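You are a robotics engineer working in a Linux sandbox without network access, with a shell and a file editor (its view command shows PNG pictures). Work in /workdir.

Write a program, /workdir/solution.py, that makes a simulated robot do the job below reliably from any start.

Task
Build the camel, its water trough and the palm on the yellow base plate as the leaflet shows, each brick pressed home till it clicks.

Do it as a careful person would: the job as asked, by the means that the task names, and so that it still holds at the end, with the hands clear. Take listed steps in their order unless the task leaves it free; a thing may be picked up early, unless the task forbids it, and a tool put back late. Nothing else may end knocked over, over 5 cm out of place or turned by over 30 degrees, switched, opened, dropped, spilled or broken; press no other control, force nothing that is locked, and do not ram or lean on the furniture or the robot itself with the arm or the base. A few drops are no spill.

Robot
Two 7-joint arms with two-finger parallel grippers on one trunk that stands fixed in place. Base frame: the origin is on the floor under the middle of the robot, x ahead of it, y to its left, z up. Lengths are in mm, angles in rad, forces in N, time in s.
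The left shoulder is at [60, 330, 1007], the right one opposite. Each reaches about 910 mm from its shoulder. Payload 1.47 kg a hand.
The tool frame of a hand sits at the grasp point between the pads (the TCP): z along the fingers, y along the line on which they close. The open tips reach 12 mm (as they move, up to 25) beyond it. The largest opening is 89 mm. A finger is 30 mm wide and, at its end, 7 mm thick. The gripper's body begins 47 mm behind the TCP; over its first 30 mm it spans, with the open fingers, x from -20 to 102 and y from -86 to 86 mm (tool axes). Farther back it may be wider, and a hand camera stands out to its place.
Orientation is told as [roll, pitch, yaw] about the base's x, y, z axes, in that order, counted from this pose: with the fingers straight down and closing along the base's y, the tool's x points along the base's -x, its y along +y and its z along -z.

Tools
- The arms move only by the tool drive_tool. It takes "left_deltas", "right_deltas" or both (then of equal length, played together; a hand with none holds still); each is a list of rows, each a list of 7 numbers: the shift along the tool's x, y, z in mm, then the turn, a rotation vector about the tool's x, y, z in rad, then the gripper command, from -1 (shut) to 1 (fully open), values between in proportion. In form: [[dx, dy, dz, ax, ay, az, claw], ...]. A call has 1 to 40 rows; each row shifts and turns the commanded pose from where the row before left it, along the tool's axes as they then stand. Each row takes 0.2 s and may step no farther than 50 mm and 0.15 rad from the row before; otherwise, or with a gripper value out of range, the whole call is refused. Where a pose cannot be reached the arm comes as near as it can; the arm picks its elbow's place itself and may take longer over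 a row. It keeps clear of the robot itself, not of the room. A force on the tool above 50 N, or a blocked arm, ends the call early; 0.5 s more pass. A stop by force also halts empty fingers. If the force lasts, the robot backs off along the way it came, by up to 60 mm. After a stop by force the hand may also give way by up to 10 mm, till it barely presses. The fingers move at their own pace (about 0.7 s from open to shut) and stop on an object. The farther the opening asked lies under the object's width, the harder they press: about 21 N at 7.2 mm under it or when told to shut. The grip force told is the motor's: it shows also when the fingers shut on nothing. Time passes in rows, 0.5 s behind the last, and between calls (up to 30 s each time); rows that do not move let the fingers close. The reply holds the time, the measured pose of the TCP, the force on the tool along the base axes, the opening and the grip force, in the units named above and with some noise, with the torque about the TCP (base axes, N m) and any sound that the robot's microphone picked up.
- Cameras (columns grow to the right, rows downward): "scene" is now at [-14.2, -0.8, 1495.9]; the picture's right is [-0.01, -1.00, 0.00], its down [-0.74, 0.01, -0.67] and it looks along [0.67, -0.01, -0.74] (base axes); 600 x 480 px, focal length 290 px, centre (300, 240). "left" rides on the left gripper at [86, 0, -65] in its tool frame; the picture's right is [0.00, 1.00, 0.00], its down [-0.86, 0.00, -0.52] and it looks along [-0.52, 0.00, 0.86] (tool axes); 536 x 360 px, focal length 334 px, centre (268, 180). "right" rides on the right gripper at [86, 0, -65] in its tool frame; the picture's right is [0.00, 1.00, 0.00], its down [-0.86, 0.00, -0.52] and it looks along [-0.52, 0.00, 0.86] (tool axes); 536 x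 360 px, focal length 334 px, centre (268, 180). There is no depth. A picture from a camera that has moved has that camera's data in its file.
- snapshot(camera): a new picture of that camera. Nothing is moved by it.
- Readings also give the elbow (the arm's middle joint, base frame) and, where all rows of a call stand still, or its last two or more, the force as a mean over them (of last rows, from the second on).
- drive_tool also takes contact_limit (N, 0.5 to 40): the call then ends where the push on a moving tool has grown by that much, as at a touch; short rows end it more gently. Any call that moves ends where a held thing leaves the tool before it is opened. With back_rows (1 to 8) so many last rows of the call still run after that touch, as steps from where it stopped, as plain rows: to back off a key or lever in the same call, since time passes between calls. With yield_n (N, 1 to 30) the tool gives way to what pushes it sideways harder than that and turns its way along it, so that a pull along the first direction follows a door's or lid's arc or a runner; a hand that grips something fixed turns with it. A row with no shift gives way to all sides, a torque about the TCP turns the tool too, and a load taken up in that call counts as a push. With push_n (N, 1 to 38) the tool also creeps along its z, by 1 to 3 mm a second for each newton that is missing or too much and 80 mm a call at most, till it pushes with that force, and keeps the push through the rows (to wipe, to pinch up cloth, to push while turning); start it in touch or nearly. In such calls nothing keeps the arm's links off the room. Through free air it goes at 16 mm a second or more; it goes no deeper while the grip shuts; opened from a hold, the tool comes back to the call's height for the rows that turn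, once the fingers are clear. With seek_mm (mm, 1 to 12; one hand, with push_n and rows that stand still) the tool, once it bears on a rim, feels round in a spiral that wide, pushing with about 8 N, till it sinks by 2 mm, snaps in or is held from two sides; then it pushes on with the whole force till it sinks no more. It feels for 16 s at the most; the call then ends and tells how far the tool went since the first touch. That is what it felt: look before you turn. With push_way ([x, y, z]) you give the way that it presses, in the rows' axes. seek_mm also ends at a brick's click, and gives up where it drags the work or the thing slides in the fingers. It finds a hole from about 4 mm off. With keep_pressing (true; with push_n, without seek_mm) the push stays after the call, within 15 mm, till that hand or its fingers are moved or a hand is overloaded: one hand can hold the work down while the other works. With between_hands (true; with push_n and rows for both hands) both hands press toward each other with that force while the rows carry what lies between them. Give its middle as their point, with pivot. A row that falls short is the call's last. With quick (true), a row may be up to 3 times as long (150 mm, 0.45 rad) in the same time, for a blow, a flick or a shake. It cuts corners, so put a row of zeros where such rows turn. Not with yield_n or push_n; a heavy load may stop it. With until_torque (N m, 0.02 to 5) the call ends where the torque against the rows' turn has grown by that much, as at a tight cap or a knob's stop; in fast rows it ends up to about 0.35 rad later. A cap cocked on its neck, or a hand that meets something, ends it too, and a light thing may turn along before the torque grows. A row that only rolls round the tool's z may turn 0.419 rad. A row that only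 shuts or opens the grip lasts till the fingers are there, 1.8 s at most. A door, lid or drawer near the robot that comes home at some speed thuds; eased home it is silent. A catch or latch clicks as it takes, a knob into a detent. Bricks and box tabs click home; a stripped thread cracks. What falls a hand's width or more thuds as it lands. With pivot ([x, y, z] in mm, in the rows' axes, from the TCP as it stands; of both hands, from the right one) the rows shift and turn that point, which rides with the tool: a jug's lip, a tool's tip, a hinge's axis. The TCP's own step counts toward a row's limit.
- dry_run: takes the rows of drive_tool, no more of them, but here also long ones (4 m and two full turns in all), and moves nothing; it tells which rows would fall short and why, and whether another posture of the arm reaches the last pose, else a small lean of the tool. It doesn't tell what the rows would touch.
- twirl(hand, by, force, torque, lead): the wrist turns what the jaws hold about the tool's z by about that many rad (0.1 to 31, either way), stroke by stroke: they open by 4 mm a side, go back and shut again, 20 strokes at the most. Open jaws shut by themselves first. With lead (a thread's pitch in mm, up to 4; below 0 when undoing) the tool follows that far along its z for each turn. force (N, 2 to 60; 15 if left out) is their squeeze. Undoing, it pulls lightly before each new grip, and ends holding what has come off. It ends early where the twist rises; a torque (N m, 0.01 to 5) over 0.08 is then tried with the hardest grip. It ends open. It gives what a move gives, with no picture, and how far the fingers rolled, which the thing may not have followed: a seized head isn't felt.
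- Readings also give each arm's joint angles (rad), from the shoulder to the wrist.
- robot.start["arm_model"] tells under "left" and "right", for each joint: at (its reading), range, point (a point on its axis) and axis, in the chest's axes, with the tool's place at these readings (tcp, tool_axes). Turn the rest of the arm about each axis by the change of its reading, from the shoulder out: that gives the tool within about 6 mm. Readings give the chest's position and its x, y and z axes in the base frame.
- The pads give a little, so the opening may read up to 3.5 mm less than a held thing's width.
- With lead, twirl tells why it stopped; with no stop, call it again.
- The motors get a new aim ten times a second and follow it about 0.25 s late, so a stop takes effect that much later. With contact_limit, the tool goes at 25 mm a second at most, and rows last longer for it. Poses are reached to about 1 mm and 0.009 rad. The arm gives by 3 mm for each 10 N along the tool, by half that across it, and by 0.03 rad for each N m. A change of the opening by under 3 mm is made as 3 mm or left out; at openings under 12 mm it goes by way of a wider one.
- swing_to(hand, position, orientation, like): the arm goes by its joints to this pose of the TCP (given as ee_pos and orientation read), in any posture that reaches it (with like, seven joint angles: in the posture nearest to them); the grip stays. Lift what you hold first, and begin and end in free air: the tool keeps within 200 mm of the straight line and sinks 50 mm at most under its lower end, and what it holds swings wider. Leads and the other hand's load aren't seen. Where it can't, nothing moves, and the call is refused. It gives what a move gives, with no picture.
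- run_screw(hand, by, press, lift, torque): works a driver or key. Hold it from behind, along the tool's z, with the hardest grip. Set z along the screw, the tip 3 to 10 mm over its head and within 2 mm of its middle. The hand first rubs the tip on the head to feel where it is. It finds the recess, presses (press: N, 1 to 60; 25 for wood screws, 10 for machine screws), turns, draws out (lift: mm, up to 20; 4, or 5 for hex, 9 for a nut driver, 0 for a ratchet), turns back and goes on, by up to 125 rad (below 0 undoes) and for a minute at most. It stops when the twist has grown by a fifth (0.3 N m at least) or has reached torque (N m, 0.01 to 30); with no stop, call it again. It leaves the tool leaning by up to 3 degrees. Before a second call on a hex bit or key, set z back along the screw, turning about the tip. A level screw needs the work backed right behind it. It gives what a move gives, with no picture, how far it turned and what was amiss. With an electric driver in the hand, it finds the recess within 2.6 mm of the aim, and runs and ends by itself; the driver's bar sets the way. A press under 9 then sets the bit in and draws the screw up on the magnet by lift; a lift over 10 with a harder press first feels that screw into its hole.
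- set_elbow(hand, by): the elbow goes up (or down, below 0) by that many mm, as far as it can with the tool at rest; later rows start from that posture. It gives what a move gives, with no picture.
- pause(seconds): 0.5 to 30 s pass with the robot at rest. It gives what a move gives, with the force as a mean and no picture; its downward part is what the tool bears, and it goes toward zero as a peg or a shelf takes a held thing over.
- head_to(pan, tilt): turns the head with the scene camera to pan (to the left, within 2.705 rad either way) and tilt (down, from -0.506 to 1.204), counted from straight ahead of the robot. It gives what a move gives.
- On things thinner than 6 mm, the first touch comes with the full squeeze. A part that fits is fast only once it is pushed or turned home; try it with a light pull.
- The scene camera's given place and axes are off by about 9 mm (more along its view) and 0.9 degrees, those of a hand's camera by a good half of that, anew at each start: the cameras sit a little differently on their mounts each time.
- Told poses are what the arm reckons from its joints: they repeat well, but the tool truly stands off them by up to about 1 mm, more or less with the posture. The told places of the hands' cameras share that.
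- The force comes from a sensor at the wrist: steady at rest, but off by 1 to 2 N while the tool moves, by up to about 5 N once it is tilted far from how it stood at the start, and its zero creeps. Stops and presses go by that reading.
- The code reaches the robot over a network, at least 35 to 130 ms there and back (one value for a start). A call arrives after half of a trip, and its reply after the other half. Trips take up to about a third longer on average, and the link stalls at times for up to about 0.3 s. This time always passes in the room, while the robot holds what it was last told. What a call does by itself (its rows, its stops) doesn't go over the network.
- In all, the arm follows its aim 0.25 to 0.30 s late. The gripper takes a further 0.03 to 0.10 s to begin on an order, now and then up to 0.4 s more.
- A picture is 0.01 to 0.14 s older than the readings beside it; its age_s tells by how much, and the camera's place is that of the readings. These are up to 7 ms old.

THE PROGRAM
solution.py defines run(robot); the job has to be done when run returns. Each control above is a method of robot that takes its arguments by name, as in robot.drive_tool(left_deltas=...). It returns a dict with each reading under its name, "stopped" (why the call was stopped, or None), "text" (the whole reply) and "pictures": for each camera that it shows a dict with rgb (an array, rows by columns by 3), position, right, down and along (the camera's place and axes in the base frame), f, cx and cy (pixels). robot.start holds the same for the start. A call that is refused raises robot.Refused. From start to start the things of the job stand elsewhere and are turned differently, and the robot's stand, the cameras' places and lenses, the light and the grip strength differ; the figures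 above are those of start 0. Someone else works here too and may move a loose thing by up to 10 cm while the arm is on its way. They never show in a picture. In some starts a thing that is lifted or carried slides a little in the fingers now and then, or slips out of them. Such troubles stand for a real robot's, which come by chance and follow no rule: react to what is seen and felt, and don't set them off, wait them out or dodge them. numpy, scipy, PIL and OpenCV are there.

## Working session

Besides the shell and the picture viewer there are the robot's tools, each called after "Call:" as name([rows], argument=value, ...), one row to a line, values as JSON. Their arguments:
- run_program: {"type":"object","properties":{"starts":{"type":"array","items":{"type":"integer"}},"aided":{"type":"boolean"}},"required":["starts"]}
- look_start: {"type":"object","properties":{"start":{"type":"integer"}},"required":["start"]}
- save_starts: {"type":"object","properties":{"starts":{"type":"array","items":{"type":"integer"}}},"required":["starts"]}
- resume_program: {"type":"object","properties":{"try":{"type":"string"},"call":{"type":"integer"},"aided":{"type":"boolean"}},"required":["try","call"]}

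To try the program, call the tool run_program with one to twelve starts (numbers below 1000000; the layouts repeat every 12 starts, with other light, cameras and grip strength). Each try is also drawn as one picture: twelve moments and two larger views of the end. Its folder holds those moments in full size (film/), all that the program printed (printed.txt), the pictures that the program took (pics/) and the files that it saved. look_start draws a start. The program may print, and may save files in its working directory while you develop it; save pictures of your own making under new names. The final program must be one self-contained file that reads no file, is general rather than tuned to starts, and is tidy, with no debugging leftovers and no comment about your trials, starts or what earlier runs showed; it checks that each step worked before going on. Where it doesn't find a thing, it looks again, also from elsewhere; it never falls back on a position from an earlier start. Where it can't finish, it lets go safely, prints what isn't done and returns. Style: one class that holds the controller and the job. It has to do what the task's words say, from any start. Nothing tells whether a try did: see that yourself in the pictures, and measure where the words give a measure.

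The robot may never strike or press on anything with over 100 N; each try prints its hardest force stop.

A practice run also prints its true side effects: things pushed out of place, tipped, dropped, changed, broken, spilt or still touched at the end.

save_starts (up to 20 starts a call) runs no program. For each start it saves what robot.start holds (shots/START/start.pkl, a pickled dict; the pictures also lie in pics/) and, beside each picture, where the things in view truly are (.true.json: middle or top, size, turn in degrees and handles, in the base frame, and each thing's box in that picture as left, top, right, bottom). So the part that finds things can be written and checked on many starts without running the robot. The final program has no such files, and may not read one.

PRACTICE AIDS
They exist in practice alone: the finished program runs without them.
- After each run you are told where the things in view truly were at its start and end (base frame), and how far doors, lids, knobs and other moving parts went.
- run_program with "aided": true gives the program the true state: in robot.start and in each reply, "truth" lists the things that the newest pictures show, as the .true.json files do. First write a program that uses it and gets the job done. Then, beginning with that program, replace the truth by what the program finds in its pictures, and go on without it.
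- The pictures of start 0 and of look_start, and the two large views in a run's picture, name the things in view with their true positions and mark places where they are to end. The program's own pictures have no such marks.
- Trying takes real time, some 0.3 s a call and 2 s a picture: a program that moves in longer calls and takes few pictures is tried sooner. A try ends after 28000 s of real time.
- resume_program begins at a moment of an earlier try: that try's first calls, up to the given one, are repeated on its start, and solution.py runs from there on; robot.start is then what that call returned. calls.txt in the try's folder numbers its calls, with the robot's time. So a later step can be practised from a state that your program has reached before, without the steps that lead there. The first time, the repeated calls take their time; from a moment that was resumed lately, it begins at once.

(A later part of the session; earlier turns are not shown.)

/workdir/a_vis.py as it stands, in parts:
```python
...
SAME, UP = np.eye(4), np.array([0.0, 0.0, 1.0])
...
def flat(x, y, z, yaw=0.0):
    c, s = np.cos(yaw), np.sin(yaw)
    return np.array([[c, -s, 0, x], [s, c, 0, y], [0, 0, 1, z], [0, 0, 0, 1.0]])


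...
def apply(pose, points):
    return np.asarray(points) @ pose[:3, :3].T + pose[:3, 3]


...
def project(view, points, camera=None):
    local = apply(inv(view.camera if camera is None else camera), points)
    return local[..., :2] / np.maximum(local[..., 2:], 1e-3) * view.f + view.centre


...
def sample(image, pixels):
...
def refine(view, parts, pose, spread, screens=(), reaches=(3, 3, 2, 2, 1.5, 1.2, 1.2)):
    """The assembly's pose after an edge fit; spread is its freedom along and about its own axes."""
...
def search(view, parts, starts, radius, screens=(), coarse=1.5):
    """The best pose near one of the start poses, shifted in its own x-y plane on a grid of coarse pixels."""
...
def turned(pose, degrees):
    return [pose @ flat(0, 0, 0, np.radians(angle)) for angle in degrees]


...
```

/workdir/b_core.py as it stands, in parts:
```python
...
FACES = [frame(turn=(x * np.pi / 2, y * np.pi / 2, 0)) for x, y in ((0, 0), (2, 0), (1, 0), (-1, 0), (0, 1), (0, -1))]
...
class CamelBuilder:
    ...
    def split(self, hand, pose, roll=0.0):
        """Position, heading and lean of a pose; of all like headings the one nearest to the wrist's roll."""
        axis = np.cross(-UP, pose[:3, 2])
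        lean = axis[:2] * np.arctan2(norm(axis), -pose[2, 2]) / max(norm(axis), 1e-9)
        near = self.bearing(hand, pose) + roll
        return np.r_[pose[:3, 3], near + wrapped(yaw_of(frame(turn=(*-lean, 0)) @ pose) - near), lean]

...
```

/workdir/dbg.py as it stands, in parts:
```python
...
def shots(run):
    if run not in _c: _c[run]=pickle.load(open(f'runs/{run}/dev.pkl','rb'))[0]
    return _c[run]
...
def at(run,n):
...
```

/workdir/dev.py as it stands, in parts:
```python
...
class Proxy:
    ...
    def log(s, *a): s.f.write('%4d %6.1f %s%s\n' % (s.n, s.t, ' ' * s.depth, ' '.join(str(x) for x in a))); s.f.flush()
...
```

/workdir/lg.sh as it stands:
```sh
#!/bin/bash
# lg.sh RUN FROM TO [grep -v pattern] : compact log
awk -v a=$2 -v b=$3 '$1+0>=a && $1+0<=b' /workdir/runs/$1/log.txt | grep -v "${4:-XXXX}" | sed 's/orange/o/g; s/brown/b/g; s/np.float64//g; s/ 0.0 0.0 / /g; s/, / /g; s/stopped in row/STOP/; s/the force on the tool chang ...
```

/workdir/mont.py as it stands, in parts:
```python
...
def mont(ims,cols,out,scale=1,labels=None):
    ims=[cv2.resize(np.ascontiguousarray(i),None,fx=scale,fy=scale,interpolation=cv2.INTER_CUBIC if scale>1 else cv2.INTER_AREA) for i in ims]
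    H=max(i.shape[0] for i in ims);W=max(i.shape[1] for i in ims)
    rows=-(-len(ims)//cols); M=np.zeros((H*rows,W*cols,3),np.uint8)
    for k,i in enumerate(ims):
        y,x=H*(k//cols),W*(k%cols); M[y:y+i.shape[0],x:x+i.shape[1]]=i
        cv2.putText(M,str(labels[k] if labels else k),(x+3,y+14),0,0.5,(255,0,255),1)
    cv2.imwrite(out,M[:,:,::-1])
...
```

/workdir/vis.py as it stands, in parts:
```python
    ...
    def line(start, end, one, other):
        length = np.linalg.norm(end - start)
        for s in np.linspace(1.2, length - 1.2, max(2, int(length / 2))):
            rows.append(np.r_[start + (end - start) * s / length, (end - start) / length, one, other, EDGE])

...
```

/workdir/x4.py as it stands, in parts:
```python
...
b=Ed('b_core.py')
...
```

```bash
cd /workdir; python sm.py 016 | sed 's/SURVEY@[0-9]*/V/g' | cut -c1-900
```

```text
start0 t 1920.2 step 4  | 1: S drop@72 seekT bring | 2: drop@131 strayT S | 3: seekT PICKF@196 drop@206 strayT S | 4: drop@278 strayF V strayF V strayF strayF strayT sh PICKF@351 S strayT S LOSE@383 strayT S swing strayT S LOSE@430 strayT S LOSE@451 strayT S swing strayT S LOSE@498 strayT S LOSE@519 strayT S LOSE@540 strayT S LOSE@561 strayT S LOSE@582 strayT S LOSE@603 strayT S LOSE@624 strayT S LOSE@645 strayT S LOSE@666 strayT S LOSE@687 strayT S swing strayT S swing strayT
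start1 t 2500.2 step 16  | 0: swing | 1: S bring PICKF@92 | 2: drop@132 strayT S strayT S LOSE@178 strayT S strayT S strayT S strayT sh PICKF@268 sh | 3: sh drop@309 strayT sh S sh miss(0.0,4.6) | 4: sh | 5: sh swing | 6: sh miss(0.1,3.6) aboveT | 7: sh | 8: sh | 9: sh miss(2.6,0.7) aboveT | 10: sh | 11: sh | 12: sh S sh | 13: sh LINEF@694 pd sh | 14: sh | 15: sh drop@768 strayT sh sh strayT PICKF@793 sh S swing seekT sh | 16: sh S sh drop@872 strayF V V strayF V V strayF strayF swing strayF sh sh V strayT sh sh V strayT sh sh V strayT sh sh V strayT sh sh V strayT sh sh V strayT sh sh V strayT sh sh V strayT sh sh V strayT sh sh V strayT sh sh V strayT sh sh V strayT sh sh V strayT sh sh V strayT sh sh V strayT sh sh V strayT sh sh
start2 t 1447.8 step 1  | 0: swing | 1: S drop@70 strayT S strayT S LOSE@115 strayT S LOSE@136 strayT S LOSE@157 strayT S swing strayT S LOSE@204 strayT S strayT S LOSE@249 strayT S strayT S LOSE@294 strayT S strayT S strayT S strayT S strayT S swing strayT S LOSE@441 strayT S strayT S strayT S LOSE@512 strayT
start3 t 1359.1 step 20  | 0: swing swing | 1: bring | 5: drop@198 seekT miss(-0.1,4.2) | 6: drop@263 seekT miss(0.5,3.1) aboveT | 9: S drop@396 strayT S miss(2.8,0.1) aboveT | 12: S | 13: drop@583 seekT S LOSE@607 seekT | 14: drop@651 strayT S seekT miss(0.2,4.3) miss(0.1,4.4) miss(0.0,4.5) miss(0.0,3.7) | 19: S | 20: find@965
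start5 t 2775.3 step 6  | 0: swing | 1: bring | 2: drop@110 strayF V swing strayT sh strayT PICKF@156 sh strayT PICKF@168 sh strayT PICKF@180 sh strayT PICKF@192 sh strayT PICKF@204 sh strayT PICKF@216 sh strayT PICKF@228 sh strayT PICKF@240 sh strayT PICKF@252 sh strayT PICKF@264 sh strayF V strayF strayT PICKF@305 S swing strayT S LINEF@358 pd | 6: drop@489 strayT S strayT S strayF V strayF strayT sh strayF V strayF V strayT PICKF@628 sh strayF V strayF strayT PICKF@667 sh strayF V strayT PICKF@697 V sh strayT PICKF@718 sh strayT PICKF@730 sh strayT PICKF@742 sh strayT PICKF@754 sh strayT PICKF@766 sh strayT PICKF@778 sh strayT PICKF@790 sh strayT PICKF@802 sh strayT PICKF@814 sh strayT PICKF@826 sh strayT PICKF@838 sh strayT PICKF@850 sh strayT PICKF@862 sh strayT PICKF@874
start6 t 2885.1 step 6  | 0: swing | 1: bring | 5: drop@198 swing strayT S swing seekT | 6: drop@271 strayT S swing strayT S strayT S strayT S strayF V strayT V seekT sh strayT PICKF@430 V sh strayF V strayF V swing strayT PICKF@490 V strayF strayF V V strayT V seekT sh strayT PICKF@576 V sh strayF V strayF strayF V strayT PICKF@644 V strayF V V strayT V sh strayT PICKF@712 sh strayT PICKF@724 V sh strayF V strayT PICKF@763 V V strayT sh strayT PICKF@802 V V sh strayF V strayF V strayT PICKF@870 V strayF V swing V strayT V seekT sh strayT PICKF@948 V sh strayF V strayF V strayT PICKF@1007
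start9 t 1880.7 step 20  | 0: swing | 1: S bring | 5: drop@210 strayT S strayT V V S swing seekT | 6: miss(0.9,3.4) aboveT | 9: S miss(2.6,0.3) aboveT | 11: swing | 13: LINEF@576 pd | 17: S miss(0.0,5.2) miss(0.0,3.6) | 18: drop@794 strayF V strayT S swing strayT S strayT S strayT sh strayT PICKF@914 sh strayT PICKF@926 sh strayT PICKF@940 S strayT sh strayT PICKF@976 S strayT S | 19: S | 20: find@1116
start10 t 1987.6 step 5  | 0: swing | 1: V bring drop@93 strayT S | 4: drop@222 strayT S swing strayF V | 5: S V drop@333 strayT V V strayT S S strayT S strayT S strayT sh strayT PICKF@479 sh strayT PICKF@491 S LOSE@499 strayT S strayT S strayT sh strayT PICKF@574 S strayT S strayT sh PICKF@632 V V S V strayT PICKF@687 sh strayT PICKF@699 S LOSE@710 strayT S strayT
```

```bash
cd /workdir && ./lg.sh 016_start2 70 140 "model True\|> seek\|> fit_stray\|> hunt\|< seek\|LOOK\|ADVANCE\|> shift\|< shift" 190
```

```text
 70 138.1 DEVDROP blue 2x2 brick [644.27 -380.04 815.01 10.77 -3.21 84.32]
 72 141.1 > let_down
 77 145.8 model False [717.37 -10.96 740.26 -122.0] q 0.00
 77 145.8 table 19 new [] gone [] 2.4s
 80 153.8 table 18 new [] gone ['<b 2x2 [716.66 -376.67 740.26 22.7]>'] 1.1s
 83 159.7 model False [717.94 -10.45 740.42 0.01 0.01 -122.08] q 0.00
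 83 159.7 table 19 new ['<b 2x2 [716.93 -376.22 740.26 22.57]>'] gone [] 1.0s
 83 159.7 < fit_stray True
 83 159.7 > choose_site
 83 159.7 < choose_site [600.69 14.82 740.26 -90.05]
 83 159.7 > pick right <blue 2x2 [630.73 -394.63 755.44 161.14 88.12 -130.1] FALLEN> [-23.97 -0.0 14.22 180.0 60.0 180.0] [0.33 -0.0 27.87 180.0 -60.0 -180.0]
 91 182.8 < pick True
 91 182.8 > put_down
 94 187.2 hold True [-9.17 -0.01 29.41] change [1.95 0.01 3.66 0.07 -23.66 -0.09] q 0.91
 96 191.2 . r 8 [648.4 -412.2 779.5] F [-0.3 0.3 0.9] M [-0.06 -0.01 -0.02] w 31.6 g 27.3 STOP 5 (right hand): touch
 96 191.2 > let_go right
 98 193.8 < let_go <blue 2x2 [649.97 -397.62 752.41 0.35 25.23 83.35] FALLEN>
 101 200.7 model False [717.94 -10.45 740.42 0.01 0.01 -122.08] q 0.00
 107 213.5 model False [718.55 -10.61 740.42 0.01 0.0 -122.36] q 0.00
 107 213.5 < fit_stray True
 107 213.5 > choose_site
 107 213.5 < choose_site [600.69 14.82 740.26 -90.05]
 107 213.5 > pick right <blue 2x2 [648.73 -415.92 762.72 179.69 -0.2 -6.82] FALLEN> [0.0 -0.0 -5.51 -0.0 0.0 0.0] [0.0 0.0 5.51 0.0]
 115 252.6 < pick True
 115 252.6 > put_down
 115 252.6 > let_down
 117 258.4 . r 10 [647.9 -414.1 767.8] F [0.1 0.1 0.9] M [0.0 0.07 0.0] w 31.6 g 28.3 STOP 10 (right hand): touch
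 122 265.3 model False [718.55 -10.61 740.42 0.01 0.0 -122.36] q 0.00
 128 277.8 model False [720.11 -11.49 740.39 -123.34] q 0.00
 128 277.8 < fit_stray True
 128 277.8 > choose_site
 128 277.8 < choose_site [600.69 14.82 740.26 -90.05]
 128 277.8 > pick right <blue 2x2 [648.88 -413.8 763.29 -179.82 -0.04 173.4] FALLEN> [-0.0 -0.0 -5.51 -0.0 0.0 -90.0] [-0.0 0.0 5.51 90.0]
 136 319.6 < pick True
 136 319.6 > put_down
 136 319.6 > let_down
 138 325.7 . r 10 [649.2 -411.9 768.2] F [0.0 0.1 1.3] M [0.0 0.03 -0.02] w 31.6 g 27.7 STOP 10 (right hand): touch
```

```bash
cd /workdir && python dbg.py 016_start2 "[77,80,83,86,94,101]" 3 1.0 2>&1 | tail -2
```

```text
(no output)
```

View /workdir/tmp/m.png

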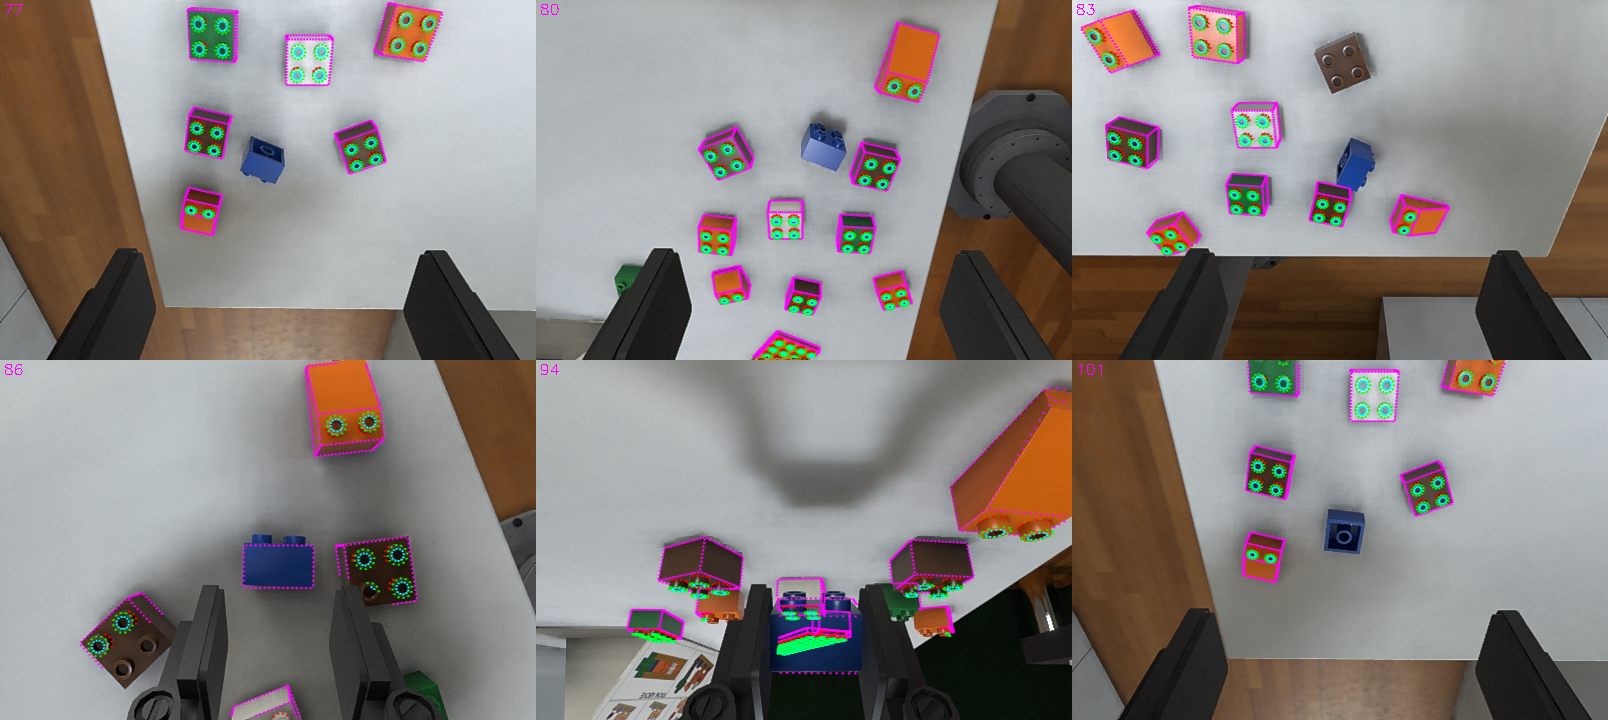

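```bash
cd /workdir && cat > t25.py <<'E'
from dbg import *
# rectify the underside plane
ims=[]
for run,n in (('016_start2',110),('015_start5',351),('016_start2',131)):
    c,v=at(run,n)
    if run=='015_start5':
        pl=flat(714.15,323.61,740.26+23.4,np.radians(7.28))@FACES[1]
    else: pl=[b for b in c.loose if b.fallen][0].place
    parts=[('2x2',SAME)]
    pl=search(v,parts,turned(pl,(0,3,-3)),8); pl=refine(v,parts,pl,(3,3,0,0,0,0.05))
    g=np.mgrid[-20:20:0.08,-20:20:0.08].transpose(1,2,0); P=apply(pl,np.dstack([g,np.zeros(g.shape[:2])]))
    im=sample(v.rgb,project(v,P)); im=np.uint8(255*(im/im.max())**0.6)
    for k in range(-16,17,4):
        u=int((k+20)/0.08); cv2.line(im,(u,0),(u,12),(255,0,0),1); cv2.line(im,(0,u),(12,u),(255,0,0),1); cv2.circle(im,(u,250),2,(255,0,0),-1); cv2.circle(im,(250,u),2,(255,0,0),-1)
    ims.append(im)
mont(ims,3,'tmp/m.png',1,[1,2,3])
E
python t25.py; grep LOOK runs/016_start2/log.txt | awk '$1>100 && $1<135 {print $1}' | tr '\n' ' '
```

```text
101 104 107 110 122 125 128 131 
```

View /workdir/tmp/m.png

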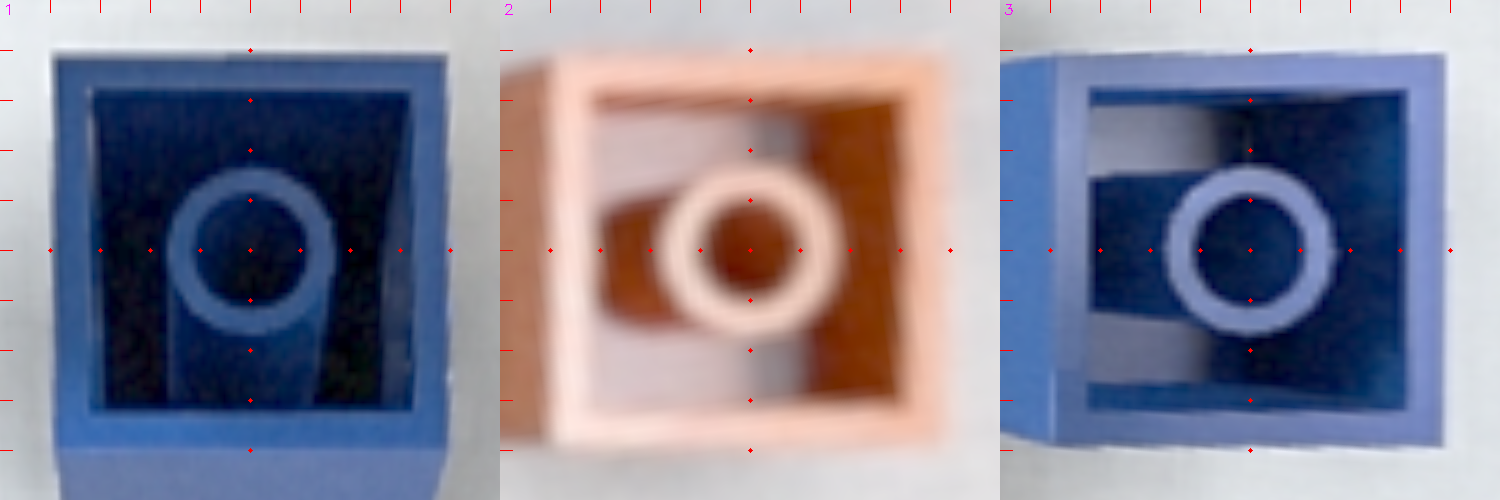

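```bash
cd /workdir && F="model \|> seek\|> fit_stray\|> hunt\|< seek\|LOOK\|ADVANCE\|> shift\|< shift\|choose_site\|survey\|new \[\] gone \[\]\|> let_go\|> put_down\|< pick True"; echo S0; ./lg.sh 016_start0 278 432 "$F" 160; echo S5; ./lg.sh 016_start5 110 170 "$F" 160;  ./lg.sh 016_start5 489 630 "$F" 160
```

```text
S0
 278 461.6 DEVDROP o 2x2 brick [604.54 86.79 826.74 57.41 -0.12 1.19]
 280 464.7 > let_down
 292 490.6 < fit_stray False
 310 541.2 < fit_stray False
 330 595.2 < fit_stray False
 339 630.8 < fit_stray False
 348 665.5 < fit_stray True
 348 665.5 > pick left <o 2x2 [607.43 73.38 778.37 130.54 6.9 -179.9] FALLEN> [-0.0 22.03 7.1 180.0 80.0 90.0] [3.17 -0.0 22.93 -100.0 0.0 90.0]
 351 690.4 < pick False
 351 690.4 > pick left <o 2x2 [605.71 75.32 778.37 130.54 6.9 -178.42] FALLEN> [-0.0 30.53 7.1 180.0 80.0 90.0] [1.69 -0.0 31.3 -100.0 0.0 90.0]
 362 707.3 hold True [-12.61 -0.37 43.63] change [-9.18 -0.35 13.2 0.03 -11.1 0.07] q 0.52
 364 711.8 . l 8 [531.4 198.6 783.4] F [-1.7 1.2 1.0] M [-0.16 -0.19 -0.15] w 32.5 g 20.7 STOP 7 (left hand): touch
 366 714.5 < let_go <o 2x2 [558.94 215.24 751.35 39.91 0.14 121.86] FALLEN>
 375 729.7 < fit_stray True
 375 729.7 > pick left <o 2x2 [538.59 203.57 763.39 179.46 0.29 -143.86] FALLEN> [0.0 -0.0 -5.51 -0.0 0.0 0.0] [0.0 0.0 5.51 0.0]
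 383 773.3 > let_down
 385 779.1 . l 10 [541.0 205.9 768.8] F [-0.1 0.3 0.9] M [0.0 -0.03 -0.03] w 31.5 g 20.4 STOP 10 (left hand): touch
 396 795.8 < fit_stray True
 396 795.8 > pick left <o 2x2 [538.54 205.83 762.96 -173.94 0.11 -143.33] FALLEN> [0.0 -0.0 -5.51 -0.0 0.0 0.0] [0.0 0.0 5.51 0.0]
 407 846.4 hold True [-2. -0.02 5.65] change [-1.27 -0.03 -0.29 -0.13 0.19 0.13] q 0.93
 409 852.8 . l 8 [554.9 213.9 767.3] F [-3.1 0.8 0.5] M [-0.06 -0.25 -0.03] w 31.9 g 20.8 STOP 8 (left hand): touch
 411 855.3 < let_go <o 2x2 [558.31 213.12 762.43 179.83 -55.37 -13.03] FALLEN>
 413 862.9 SWING left [-0.459 0.185 0.143 1.745 -0.026 1.216 -1.88] .1 1286.1] chest position: [-0.1 -0.1 1006.8] chest axes: [[1.0 -0.0001 0.0] [0.0001 1.0 0.0
 422 876.6 < fit_stray True
 422 876.6 > pick left <o 2x2 [584.57 206.07 763.08 178.9 0.35 -102.87] FALLEN> [0.0 -0.0 -5.51 -0.0 0.0 0.0] [0.0 0.0 5.51 0.0]
 430 919.6 > let_down
 432 925.1 . l 10 [586.0 205.7 768.0] F [-0.4 0.1 0.7] M [0.0 -0.02 -0.03] w 31.5 g 21.2 STOP 10 (left hand): touch
S5
 110 198.6 DEVDROP b 2x2 brick [595.78 13.43 825.66 -0.29 57.3 -66.21]
 112 201.7 > let_down
 124 227.1 < fit_stray False
 130 256.6 table 18 new ['<o 2x3 sloped [646.75 449.67 739.96 82.59]>'] gone [] 2.3s
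 133 261.3 table 18 new ['<o 2x2 [647.22 442.81 739.96 79.65]>'] gone [] 1.3s
 135 266.5 SWING left [-0.473 0.185 0.159 1.742 -0.031 1.222 -1.876] .8 -363.0 1285.9] chest position: [-0.1 -0.1 1007.1] chest axes: [[1.0 0.0 0.0] [0.0 1.0 0.
 144 280.5 < fit_stray True
 144 280.5 > pick right <b 2x2 [604.17 -13.57 766.24 152.54 87.98 -81.31] FALLEN> [-21.3 0.0 11.7 180.0 -90.0 0.0] [-11.7 -0.0 21.31 180.0 -90.0 0.0]
 147 291.7 table 18 new [] gone ['<b 2x2 [604.17 -13.57 766.24 152.54 87.98 -81.31] FALLEN>'] 0.2s
 156 310.0 < fit_stray True
 156 310.0 < pick False
 156 310.0 > pick right <b 2x2 [604.11 -13.59 766.01 146.07 87.19 -87.8] FALLEN> [-21.3 0.0 11.7 180.0 -90.0 0.0] [-11.7 -0.0 21.31 180.0 -90.0 0.0]
 159 321.5 table 18 new [] gone ['<b 2x2 [604.11 -13.59 766.01 146.07 87.19 -87.8] FALLEN>'] 0.3s
 168 339.2 < fit_stray True
 168 339.2 < pick False
 168 339.2 > pick right <b 2x2 [604.27 -13.08 765.88 135.64 88.71 -98.45] FALLEN> [-21.3 0.0 11.7 180.0 -90.0 0.0] [-11.7 -0.0 21.31 180.0 -90.0 0.0]
 489 972.7 DEVDROP o 2x8 brick [603.86 156.96 834.99 9.51 11.97 76.38]
 491 975.8 > let_down
 502 1001.5 < fit_stray True
 502 1001.5 > pick left <o 2x8 [587.21 174.8 762.56 172.47 -6.17 33.74] FALLEN> [42.52 -0.0 -8.17 -0.0 -30.0 0.0] [-32.74 -0.0 28.34 0.0 30.0 0.0]
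 513 1054.0 hold True [-40.46 0.01 35.45] change [-14.55 0.01 0.87 0.05 11.92 -0.04] q 0.76
 517 1064.7 < let_go <o 2x8 [648.68 210.04 800.87 -178.99 -85.0 -12.47] FALLEN>
 527 1090.9 < fit_stray True
 527 1090.9 > pick left <o 2x8 [704.96 198.22 762.77 179.87 0.85 -11.3] FALLEN> [-2.52 -0.0 -8.17 -0.0 30.0 -0.0] [-1.9 0.0 8.34 0.0 -30.0 -0.0]
 538 1131.8 hold True [-3.31 -0. 7.86] change [-0.58 -0.0 -0.04 0.02 0.07 -0.04] q 0.92
 540 1137.0 . l 8 [704.4 201.7 807.4] F [-0.9 0.0 1.0] M [0.05 0.01 0.11] w 31.6 g 27.8 STOP 8 (left hand): touch
 542 1139.5 < let_go <o 2x8 [708.95 194.72 805.6 179.82 84.93 122.91] FALLEN>
 551 1163.4 < fit_stray False
 569 1235.0 < fit_stray False
 578 1286.3 < fit_stray True
 578 1286.3 > pick left <o 2x8 [714.21 185.15 814.75 125.33 88.77 -109.92] FALLEN> [-69.3 0.0 11.7 180.0 -90.0 0.0] [-11.7 -0.0 69.3 180.0 -90.0 0.0]
 581 1313.1 table 14 new [] gone ['<o 2x8 [714.21 185.15 814.75 125.33 88.77 -109.92] FALLEN>'] 5.4s
 590 1341.0 table 13 new [] gone ['<b 2x2 [783.84 221.58 739.96 70.68]>'] 7.6s
 590 1341.0 < fit_stray False
 593 1376.9 table 14 new ['<b 2x2 [783.07 220.82 739.96 70.79]>'] gone [] 12.2s
 608 1416.0 < fit_stray False
 628 1488.1 < fit_stray True
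 628 1488.1 < pick False
 628 1488.1 > pick left <o 2x8 [715.36 185.75 798.49 -53.04 86.86 68.31] FALLEN> [-69.3 0.0 11.7 180.0 -90.0 0.0] [-11.7 -0.0 69.3 180.0 -90.0 0.0]
```

```bash
cd /workdir && cat > t26.py <<'E'
"collect fit_stray cases"
from dbg import *
import re
cases=[]
for f in sorted(glob.glob('runs/01[56]_start*/log.txt')):
    run=f.split('/')[1]; L=open(f).read().split('\n'); looks=[]; seen=[]
    for i,l in enumerate(L):
        w=l.split()
        if len(w)>2 and w[2]=='LOOK': looks.append(int(w[0]))
        if '> fit_stray' in l:
            k=l.count('<view>'); m=re.search(r'\) <(\w+) (2x\d(?: sloped)?) .*> \[(.*)\]',l)
            spot=np.array(m[3].split(),float); res='True' in L[i+1]
            nxt=[x for x in L[i:i+12] if '> pick' in x and 'FALLEN' in x]
            tr=[s for s in shots(run) if s[0]==looks[-1]][0][5]
            cases.append(dict(run=run,looks=looks[-k:],colour=m[1],shape=m[2],spot=spot,res=res,truth=tr))
pickle.dump(cases,open('tmp/cases.pkl','wb'))
print(len(cases),Counter((c['run'],c['res']) for c in cases))
print(cases[0]['truth'][:2] if isinstance(cases[0]['truth'],list) else str(cases[0]['truth'])[:900])
E
python t26.py
```

```text
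204 Counter({('016_start5', True): 33, ('016_start1', True): 27, ('016_start0', True): 21, ('016_start6', True): 21, ('016_start2', True): 20, ('016_start10', True): 19, ('016_start6', False): 15, ('016_start9', True): 12, ('016_start5', False): 10, ('015_start6', True): 7, ('016_start1', False): 5, ('016_start0', False): 4, ('015_start2', True): 2, ('015_start5', True): 2, ('015_start6', False): 2, ('016_start3', True): 2, ('016_start10', False): 1, ('016_start9', False): 1})
[{'name': 'yellow base plate', 'centre': [600.0, 13.0, 745.0], 'size': [224.0, 64.0, 11.0], 'yaw': -91.0, 'tilt': 0, 'foot_top_z': [740.0, 751.0]}, {'name': 'brown two-by-two brick', 'centre': [651.0, -199.0, 752.0], 'size': [32.0, 32.0, 23.0], 'yaw': 73.0, 'tilt': 0, 'foot_top_z': [740.0, 763.0]}]
```

```bash
cd /workdir && F="model \|> seek\|> fit_stray\|> hunt\|< seek\|LOOK\|ADVANCE\|> shift\|< shift\|choose_site\|survey\|new \[\] gone \[\]\|> let_go\|> put_down\|< pick True\|touch\|SWING\|< fit_stray"; echo S1; ./lg.sh 016_start1 132 312 "$F\|press\|line_up\|proud" 125 | cut -d' ' -f2,4-; ./lg.sh 016_start1 768 1010 "$F\|press\|line_up\|proud\|REL" 125 | cut -d' ' -f2,4-; echo S10; ./lg.sh 016_start10 222 500 "$F\|press\|line_up\|proud\|REL" 125 | cut -d' ' -f2,4-
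```

```text
S1
132 DEVDROP b 2x2 brick [582.56 -101.64 782.46 0.11 -0.29 0.01]
134 > let_down
145 > pick right <b 2x2 [642.51 -119.86 763.07 -179.94 0.9 34.39] FALLEN> [-0.0 -0.0 -5.51 -0.0 0.0 -90.0] [-0.0 0.0 5
156 hold True [2. 0.01 6.89] change [2.17 0.01 0.05 0.06 0.45 -0.08] q 0.89
158 . r 8 [701.0 -91.3 766.8] F [0.2 0.4 1.0] M [-0.07 0.04 -0.02] w 31.6 g 27.9 STOP 8 (right hand): touch
160 < let_go <b 2x2 [707.34 -88.91 764.47 -124.77 0.2 -69.26] FALLEN>
170 > pick right <b 2x2 [733.29 -79.48 763.96 -170.25 0.66 -158.38] FALLEN> [-0.0 -0.0 -5.51 -0.0 0.0 -90.0] [-0.0 0.0
178 > let_down
180 . r 10 [729.3 -69.3 769.7] F [-0.2 0.4 0.9] M [-0.06 -0.05 0.02] w 31.6 g 27.9 STOP 10 (right hand): touch
191 > pick right <b 2x2 [731.45 -72.26 763.13 179.16 -0.04 -158.84] FALLEN> [-4.6 0.0 -6.23 0.0 10.0 -180.0] [-5.61 0.
202 hold True [-5.66 -0.01 5.08] change [-0.28 -0.02 0.1 -0.06 0.24 0.03] q 0.93
204 . r 8 [707.1 -88.6 772.1] F [-0.1 0.6 0.9] M [-0.06 0.0 -0.03] w 31.6 g 27.6 STOP 8 (right hand): touch
206 < let_go <b 2x2 [707.95 -88.21 764.55 179.45 45.41 -159.92] FALLEN>
216 > pick right <b 2x2 [729.77 -81.21 763.85 -179.66 -0.76 -159.61] FALLEN> [-4.6 0.0 -6.23 0.0 10.0 -180.0] [-5.61 0
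227 hold True [-5.35 0.01 5.58] change [-0.07 0.01 0.22 0.05 1.12 -0.04] q 0.95
229 . r 8 [705.8 -90.3 772.4] F [-0.5 0.8 0.6] M [-0.08 -0.02 -0.06] w 31.6 g 28.2 STOP 8 (right hand): touch
231 < let_go <b 2x2 [707.06 -89.84 764.79 -179.9 44.92 -159.18] FALLEN>
240 > pick right <b 2x2 [729.32 -82.48 763.37 -179.83 1.0 -159.27] FALLEN> [-0.0 -0.0 -5.51 -0.0 0.0 -90.0] [-0.0 0.0 
251 hold True [ 0.01 -0.02 3.11] change [0.12 -0.02 -2.45 -0.09 5.17 0.06] q 0.95
253 . r 8 [706.2 -90.7 768.9] F [-0.5 0.3 0.6] M [-0.04 -0.03 -0.01] w 31.6 g 27.8 STOP 7 (right hand): touch
255 < let_go <b 2x2 [708.42 -89.85 766.9 -125.15 -0.19 -69.44] FALLEN>
264 > pick left <b 2x2 [776.13 300.63 740.26 -0.83]> [0.0 0.0 33.0 180.0 0.0 -90.0] [0.0 -0.0 33.0 180.0 0.0 -90.0]
268 < pick False
268 > pick left <b 2x2 [709.71 317.19 740.26 117.74]> [0.0 0.0 33.0 180.0 0.0 180.0] [0.0 -0.0 33.0 180.0 0.0 180.0]
279 hold True [-0.02 -0.11 33.24] change [-0.14 -0.09 0.1 0.04 -0.06 -0.06] q 0.66
282 hold True [-0.37 -0.07 33.42] change [-0.32 0.06 0.19 0.03 -0.05 0.0] q 0.68
283 . l 1 REL[0.33 -1.24 -11.05 -0.13 -0.27 -0.06] F [0.5 0.9 0.2] M [-0.13 0.08 -0.02] w 31.6 g 27.6 
284 . l 1 REL[0.14 -0.34 -8.95 -0.13 -0.27 -0.06] F [0.4 0.8 0.5] M [-0.13 0.07 -0.01] w 31.6 g 27.9 
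285 . l 1 REL[0.24 -0.24 -7.35 -0.13 -0.27 -0.06] F [0.3 0.4 0.6] M [-0.06 0.07 0.0] w 31.6 g 27.8 
286 . l 1 REL[0.14 -0.34 -6.45 -0.13 -0.27 -0.06] F [0.7 0.3 0.5] M [-0.05 0.11 -0.01] w 31.6 g 28.0 
287 . l 1 REL[0.03 -0.34 -5.25 -0.13 -0.27 -0.06] F [0.3 0.3 0.5] M [-0.05 0.06 -0.01] w 31.6 g 27.7 
288 . l 1 REL[0.04 -0.04 -3.65 -0.13 -0.27 -0.06] F [0.4 0.6 1.0] M [-0.08 0.08 0.01] w 31.6 g 28.2 
289 . l 1 REL[0.04 -0.04 -3.45 -0.13 -0.27 -0.06] F [0.0 0.8 2.5] M [-0.08 0.1 0.02] w 31.6 g 27.8 
290 . l 1 REL[-0.07 -0.44 -3.25 0.1 0.24 -0.06] F [-0.2 1.8 7.0] M [-0.06 0.13 0.02] w 31.6 g 27.8 
291 . l 1 REL[-0.17 -0.34 -3.05 0.27 0.36 -0.05] F [-0.8 2.0 10.8] M [-0.08 0.13 0.0] w 31.6 g 27.7 
292 . l 1 REL[0.13 -0.15 -1.55 0.33 0.13 -0.06] F [1.6 0.0 10.1] M [-0.06 0.14 0.01] w 31.6 g 27.8 
293 . l 1 REL[0.03 -0.05 -0.05 0.38 0.13 -0.17] F [1.6 0.1 12.7] M [0.0 0.13 -0.01] w 31.6 g 27.4 click 
294 . l 1 REL[0.3 -1.06 -0.05 -0.19 -0.16 -0.06] F [0.1 0.3 1.1] M [-0.07 0.07 -0.01] w 31.6 g 27.9 
296 < let_go <b 2x2 [600.91 30.77 746.28 0.22 -0.12 88.75]>
298 > pick right <blue 2x2 [599.52 -214.77 740.26 17.75]> [0.0 0.0 33.0 180.0 0.0 -90.0] [0.0 -0.0 33.0 180.0 0.0 -90.
309 DEVDROP blue 2x2 brick [599.87 -6.47 827.0 57.24 0.22 -1.54]
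311 > let_down
768 DEVDROP b 2x2 brick [775.18 301.61 845.36 -0.4 -0.17 -1.48]
769 . l 3 [775.1 301.7 874.2] F [0.3 0.4 0.6] M [-0.06 0.05 0.0] w 45.6 g 0.0 thud 
770 > let_down
772 . l 29 [775.7 305.6 873.7] F [-0.1 0.7 1.0] M [-0.11 0.0 0.01] w 0.0 g 21.9 OUT OF REACH
781 > pick left <b 2x2 [759.81 326.9 769.05 169.07 1.72 -132.85] FALLEN> [2.52 0.0 -16.67 0.0 30.0 -180.0] [-6.15 0.0
784 table 5 new [] gone ['<b 2x2 [759.81 326.9 769.05 169.07 1.72 -132.85] FALLEN>'] 2.2s
793 < pick False
793 > pick left <b 2x2 [746.23 340.41 760.2 156.34 81.55 113.36] FALLEN> [-31.1 -2.63 11.7 -172.0 -90.0 0.0] [-11.7 -
804 hold False [-11.22 -0. 30.41] change [0.0 0.0 0.0 0.0] q 0.09
806 . l 8 [723.4 301.0 777.4] F [0.2 0.6 0.8] M [-0.06 0.01 -0.07] w 32.8 g 28.0 STOP 7 (left hand): touch
808 < let_go <b 2x2 [741.86 300.25 750.77 0.2 35.0 -2.43] FALLEN>
816 table 6 new ['<b 2x2 [752.04 296.27 740.26 76.69]>'] gone [] 6.0s
816 > pick left <b 2x2 [752.04 296.27 740.26 76.69]> [0.0 0.0 29.0 180.0 0.0 180.0] [0.0 -0.0 29.0 180.0 0.0 180.0]
827 hold True [ 0.12 0.4 28.9 ] change [-0.14 0.34 0.16 -0.12 0.28 0.22] q 0.74
830 hold True [-0.15 -0. 28.93] change [-0.31 -0.48 0.03 -0.15 0.05 0.11] q 0.73
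844 < let_go <b 2x2 [593.45 -85.2 765.67 -0.02 0.04 88.77]>
846 > pick right <b 2x2 [782.43 -197.71 740.26 30.07]> [4.6 0.0 29.63 180.0 -10.0 0.0] [-9.67 -0.0 28.38 -180.0 -10.0
858 hold True [-9.99 1.08 28.17] change [-0.18 1.13 0.21 0.14 0.3 -0.11] q 0.72
860 . r 8 [741.4 -191.2 769.7] F [-0.6 0.0 1.0] M [-0.03 -0.07 0.02] w 31.6 g 27.7 STOP 8 (right hand): touch
862 < let_go <b 2x2 [737.76 -194.81 740.23 -0.27 -0.26 30.35]>
862 > pick right <b 2x2 [737.76 -194.81 740.26 30.35]> [0.0 0.0 29.0 180.0 0.0 -90.0] [0.0 -0.0 29.0 180.0 0.0 -90.0]
872 DEVDROP b 2x2 brick [589.24 -78.75 909.94 17.97 5.72 11.43]
873 . r 3 [593.7 -86.6 937.4] F [-0.5 0.2 0.6] M [-0.07 -0.1 0.01] w 45.6 g 0.0 thud thud 
874 . r 3 [593.7 -86.6 937.4] F [-0.5 0.2 0.5] M [-0.07 -0.1 0.02] w 0.0 g 21.4 thud 
874 > let_down
S10
222 DEVDROP o 2x2 brick [597.52 99.73 817.17 -26.53 -7.91 115.62]
224 > let_down
236 > pick left <o 2x2 [666.15 100.22 762.99 -179.31 1.05 -47.14] FALLEN> [0.0 -0.0 -5.51 -0.0 0.0 0.0] [0.0 0.0 5.51 
247 hold True [-1.36 0. 5.14] change [-0.71 0.0 -0.1 0.01 0.81 -0.02] q 0.97
249 . l 8 [698.8 77.4 767.0] F [0.1 -0.1 -0.1] M [-0.03 -0.06 0.03] w 31.7 g 27.5 STOP 8 (left hand): touch
251 < let_go <o 2x2 [701.92 76.16 762.88 179.98 -54.84 -21.66] FALLEN>
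268 table 17 new ['<o 2x2 [731.96 61.3 740.36 68.42]>'] gone [] 6.4s
271 > pick right <o 2x2 [710.07 -264.85 740.36 8.02]> [0.0 0.0 29.0 180.0 0.0 -90.0] [0.0 -0.0 29.0 180.0 0.0 -90.0]
283 hold True [-0.8 0.45 29.59] change [-0.64 0.55 0.06 0.21 0.07 -0.13] q 0.74
296 < let_go <o 2x2 [589.19 94.85 765.71 -0.36 0.31 0.02]>
298 > pick left <o 2x2 [752.44 125.78 740.36 57.52]> [4.6 0.0 29.63 180.0 -10.0 0.0] [-9.67 -0.0 28.38 -180.0 -10.0 0.
302 table 15 new [] gone ['<o 2x2 [729.21 61.2 740.36 68.35]>'] 6.5s
310 hold True [-10.45 -0.2 28.8 ] change [-0.49 -0.22 -0.04 -0.02 0.08 -0.04] q 0.72
312 . l 8 [735.4 157.0 770.1] F [0.4 -0.4 0.3] M [0.04 0.08 0.03] w 31.7 g 27.7 STOP 8 (left hand): touch
314 < let_go <o 2x2 [732.39 152.63 739.92 -0.03 -0.05 57.65]>
317 table 16 new ['<b 2x2 [732.82 153.12 740.36 57.45]>' '<o 2x2 [731.9 63.32 740.36 68.7]>'] gone [] 3.6s
320 table 16 new ['<o 2x2 [733.4 153.21 740.36 58.16]>'] gone [] 2.9s
323 > pick left <o 2x2 [733.4 153.21 740.36 58.16]> [0.0 0.0 29.0 180.0 0.0 180.0] [0.0 -0.0 29.0 180.0 0.0 180.0]
333 DEVDROP o 2x2 brick [590.08 27.98 801.56 0.23 -0.11 90.07]
335 > let_down
343 table 14 new [] gone ['<o 2x2 [731.44 66.84 740.36 68.45]>'] 3.9s
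375 > pick left <o 2x2 [589.85 26.87 769.41 0.28 0.16 -3.21] FALLEN> [0.0 -2.63 30.2 -172.0 0.0 0.0] [0.0 -0.0 27.41 -
386 hold True [-0.87 -0.29 30.16] change [-0.11 -0.29 -0.27 0.0 0.12 -0.1] q 0.72
388 . l 8 [703.8 151.5 770.0] F [0.1 -0.2 0.1] M [0.01 0.03 0.0] w 31.7 g 28.0 STOP 8 (left hand): touch
390 < let_go <o 2x2 [702.95 151.9 739.84 0.12 -0.12 -2.97] FALLEN>
390 > pick left <o 2x2 [730.79 64.36 761.6 174.85 4.83 -113.91] FALLEN> [4.63 2.63 -8.99 8.0 10.0 -0.0] [-5.61 0.0 5.3
401 hold True [-6.68 -0.08 4.71] change [-1.11 -0.07 -3.75 0.15 5.59 -0.1] q 0.90
403 . l 8 [701.9 77.8 773.8] F [-0.3 -0.2 0.0] M [0.01 -0.08 0.02] w 32.4 g 27.9 STOP 8 (left hand): touch
405 < let_go <o 2x2 [701.14 77.52 765.67 179.64 -44.75 23.6] FALLEN>
414 > pick left <o 2x2 [718.75 88.37 771.18 -172.34 14.59 -63.29] FALLEN> [4.6 -0.0 -6.23 -0.0 10.0 -0.0] [-5.61 0.0 5
425 hold True [ 0.85 -0.01 13.03] change [8.24 -0.01 10.86 -0.08 -30.11 0.11] q 0.87
428 hold True [-1.36 -0.01 17.86] change [-0.85 -0.02 4.81 -0.08 -5.99 0.1] q 0.85
430 . l 8 [697.3 100.6 774.3] F [-0.3 -0.4 0.1] M [0.02 -0.02 0.04] w 32.0 g 28.2 STOP 8 (left hand): touch
432 < let_go <o 2x2 [701.38 91.65 759.33 179.56 75.04 114.26] FALLEN>
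441 > pick left <o 2x2 [707.97 81.09 765.22 -179.82 -0.1 -153.58] FALLEN> [0.0 -0.0 -5.51 -0.0 0.0 0.0] [0.0 0.0 5.51 
452 hold True [-0.25 0.01 5.7 ] change [-0.32 0.01 0.33 0.04 0.29 -0.04] q 0.96
454 . l 8 [700.4 81.0 768.0] F [0.1 -0.3 0.4] M [0.01 0.01 0.03] w 31.7 g 28.2 STOP 8 (left hand): touch
456 < let_go <o 2x2 [702.19 76.85 764.51 179.81 -55.06 -66.31] FALLEN>
465 > pick right <o 2x2 [709.62 60.83 761.76 179.32 64.58 112.51] FALLEN> [-22.6 -2.63 11.7 -172.0 -90.0 0.0] [-11.7 
469 table 15 new [] gone ['<o 2x2 [709.62 60.83 761.76 179.32 64.58 112.51] FALLEN>'] 9.3s
479 < pick False
479 > pick left <o 2x2 [613.39 93.46 780.3 -175.38 71.24 -170.86] FALLEN> [-22.03 0.0 16.3 -0.0 -80.0 180.0] [-19.87 
482 table 15 new [] gone ['<o 2x2 [613.39 93.46 780.3 -175.38 71.24 -170.86] FALLEN>'] 11.0s
488 table 16 new ['<o 2x3 sloped [717.22 45.52 740.36 -66.06]>'] gone [] 2.7s
491 table 15 new [] gone ['<o 2x3 sloped [717.22 45.52 740.36 -66.06]>'] 5.2s
491 < pick False
491 > pick left <o 2x2 [714.35 51.49 762.26 177.18 3.18 -156.25] FALLEN> [0.0 -0.0 -5.51 -0.0 0.0 0.0] [0.0 0.0 5.51 
499 > let_down
```

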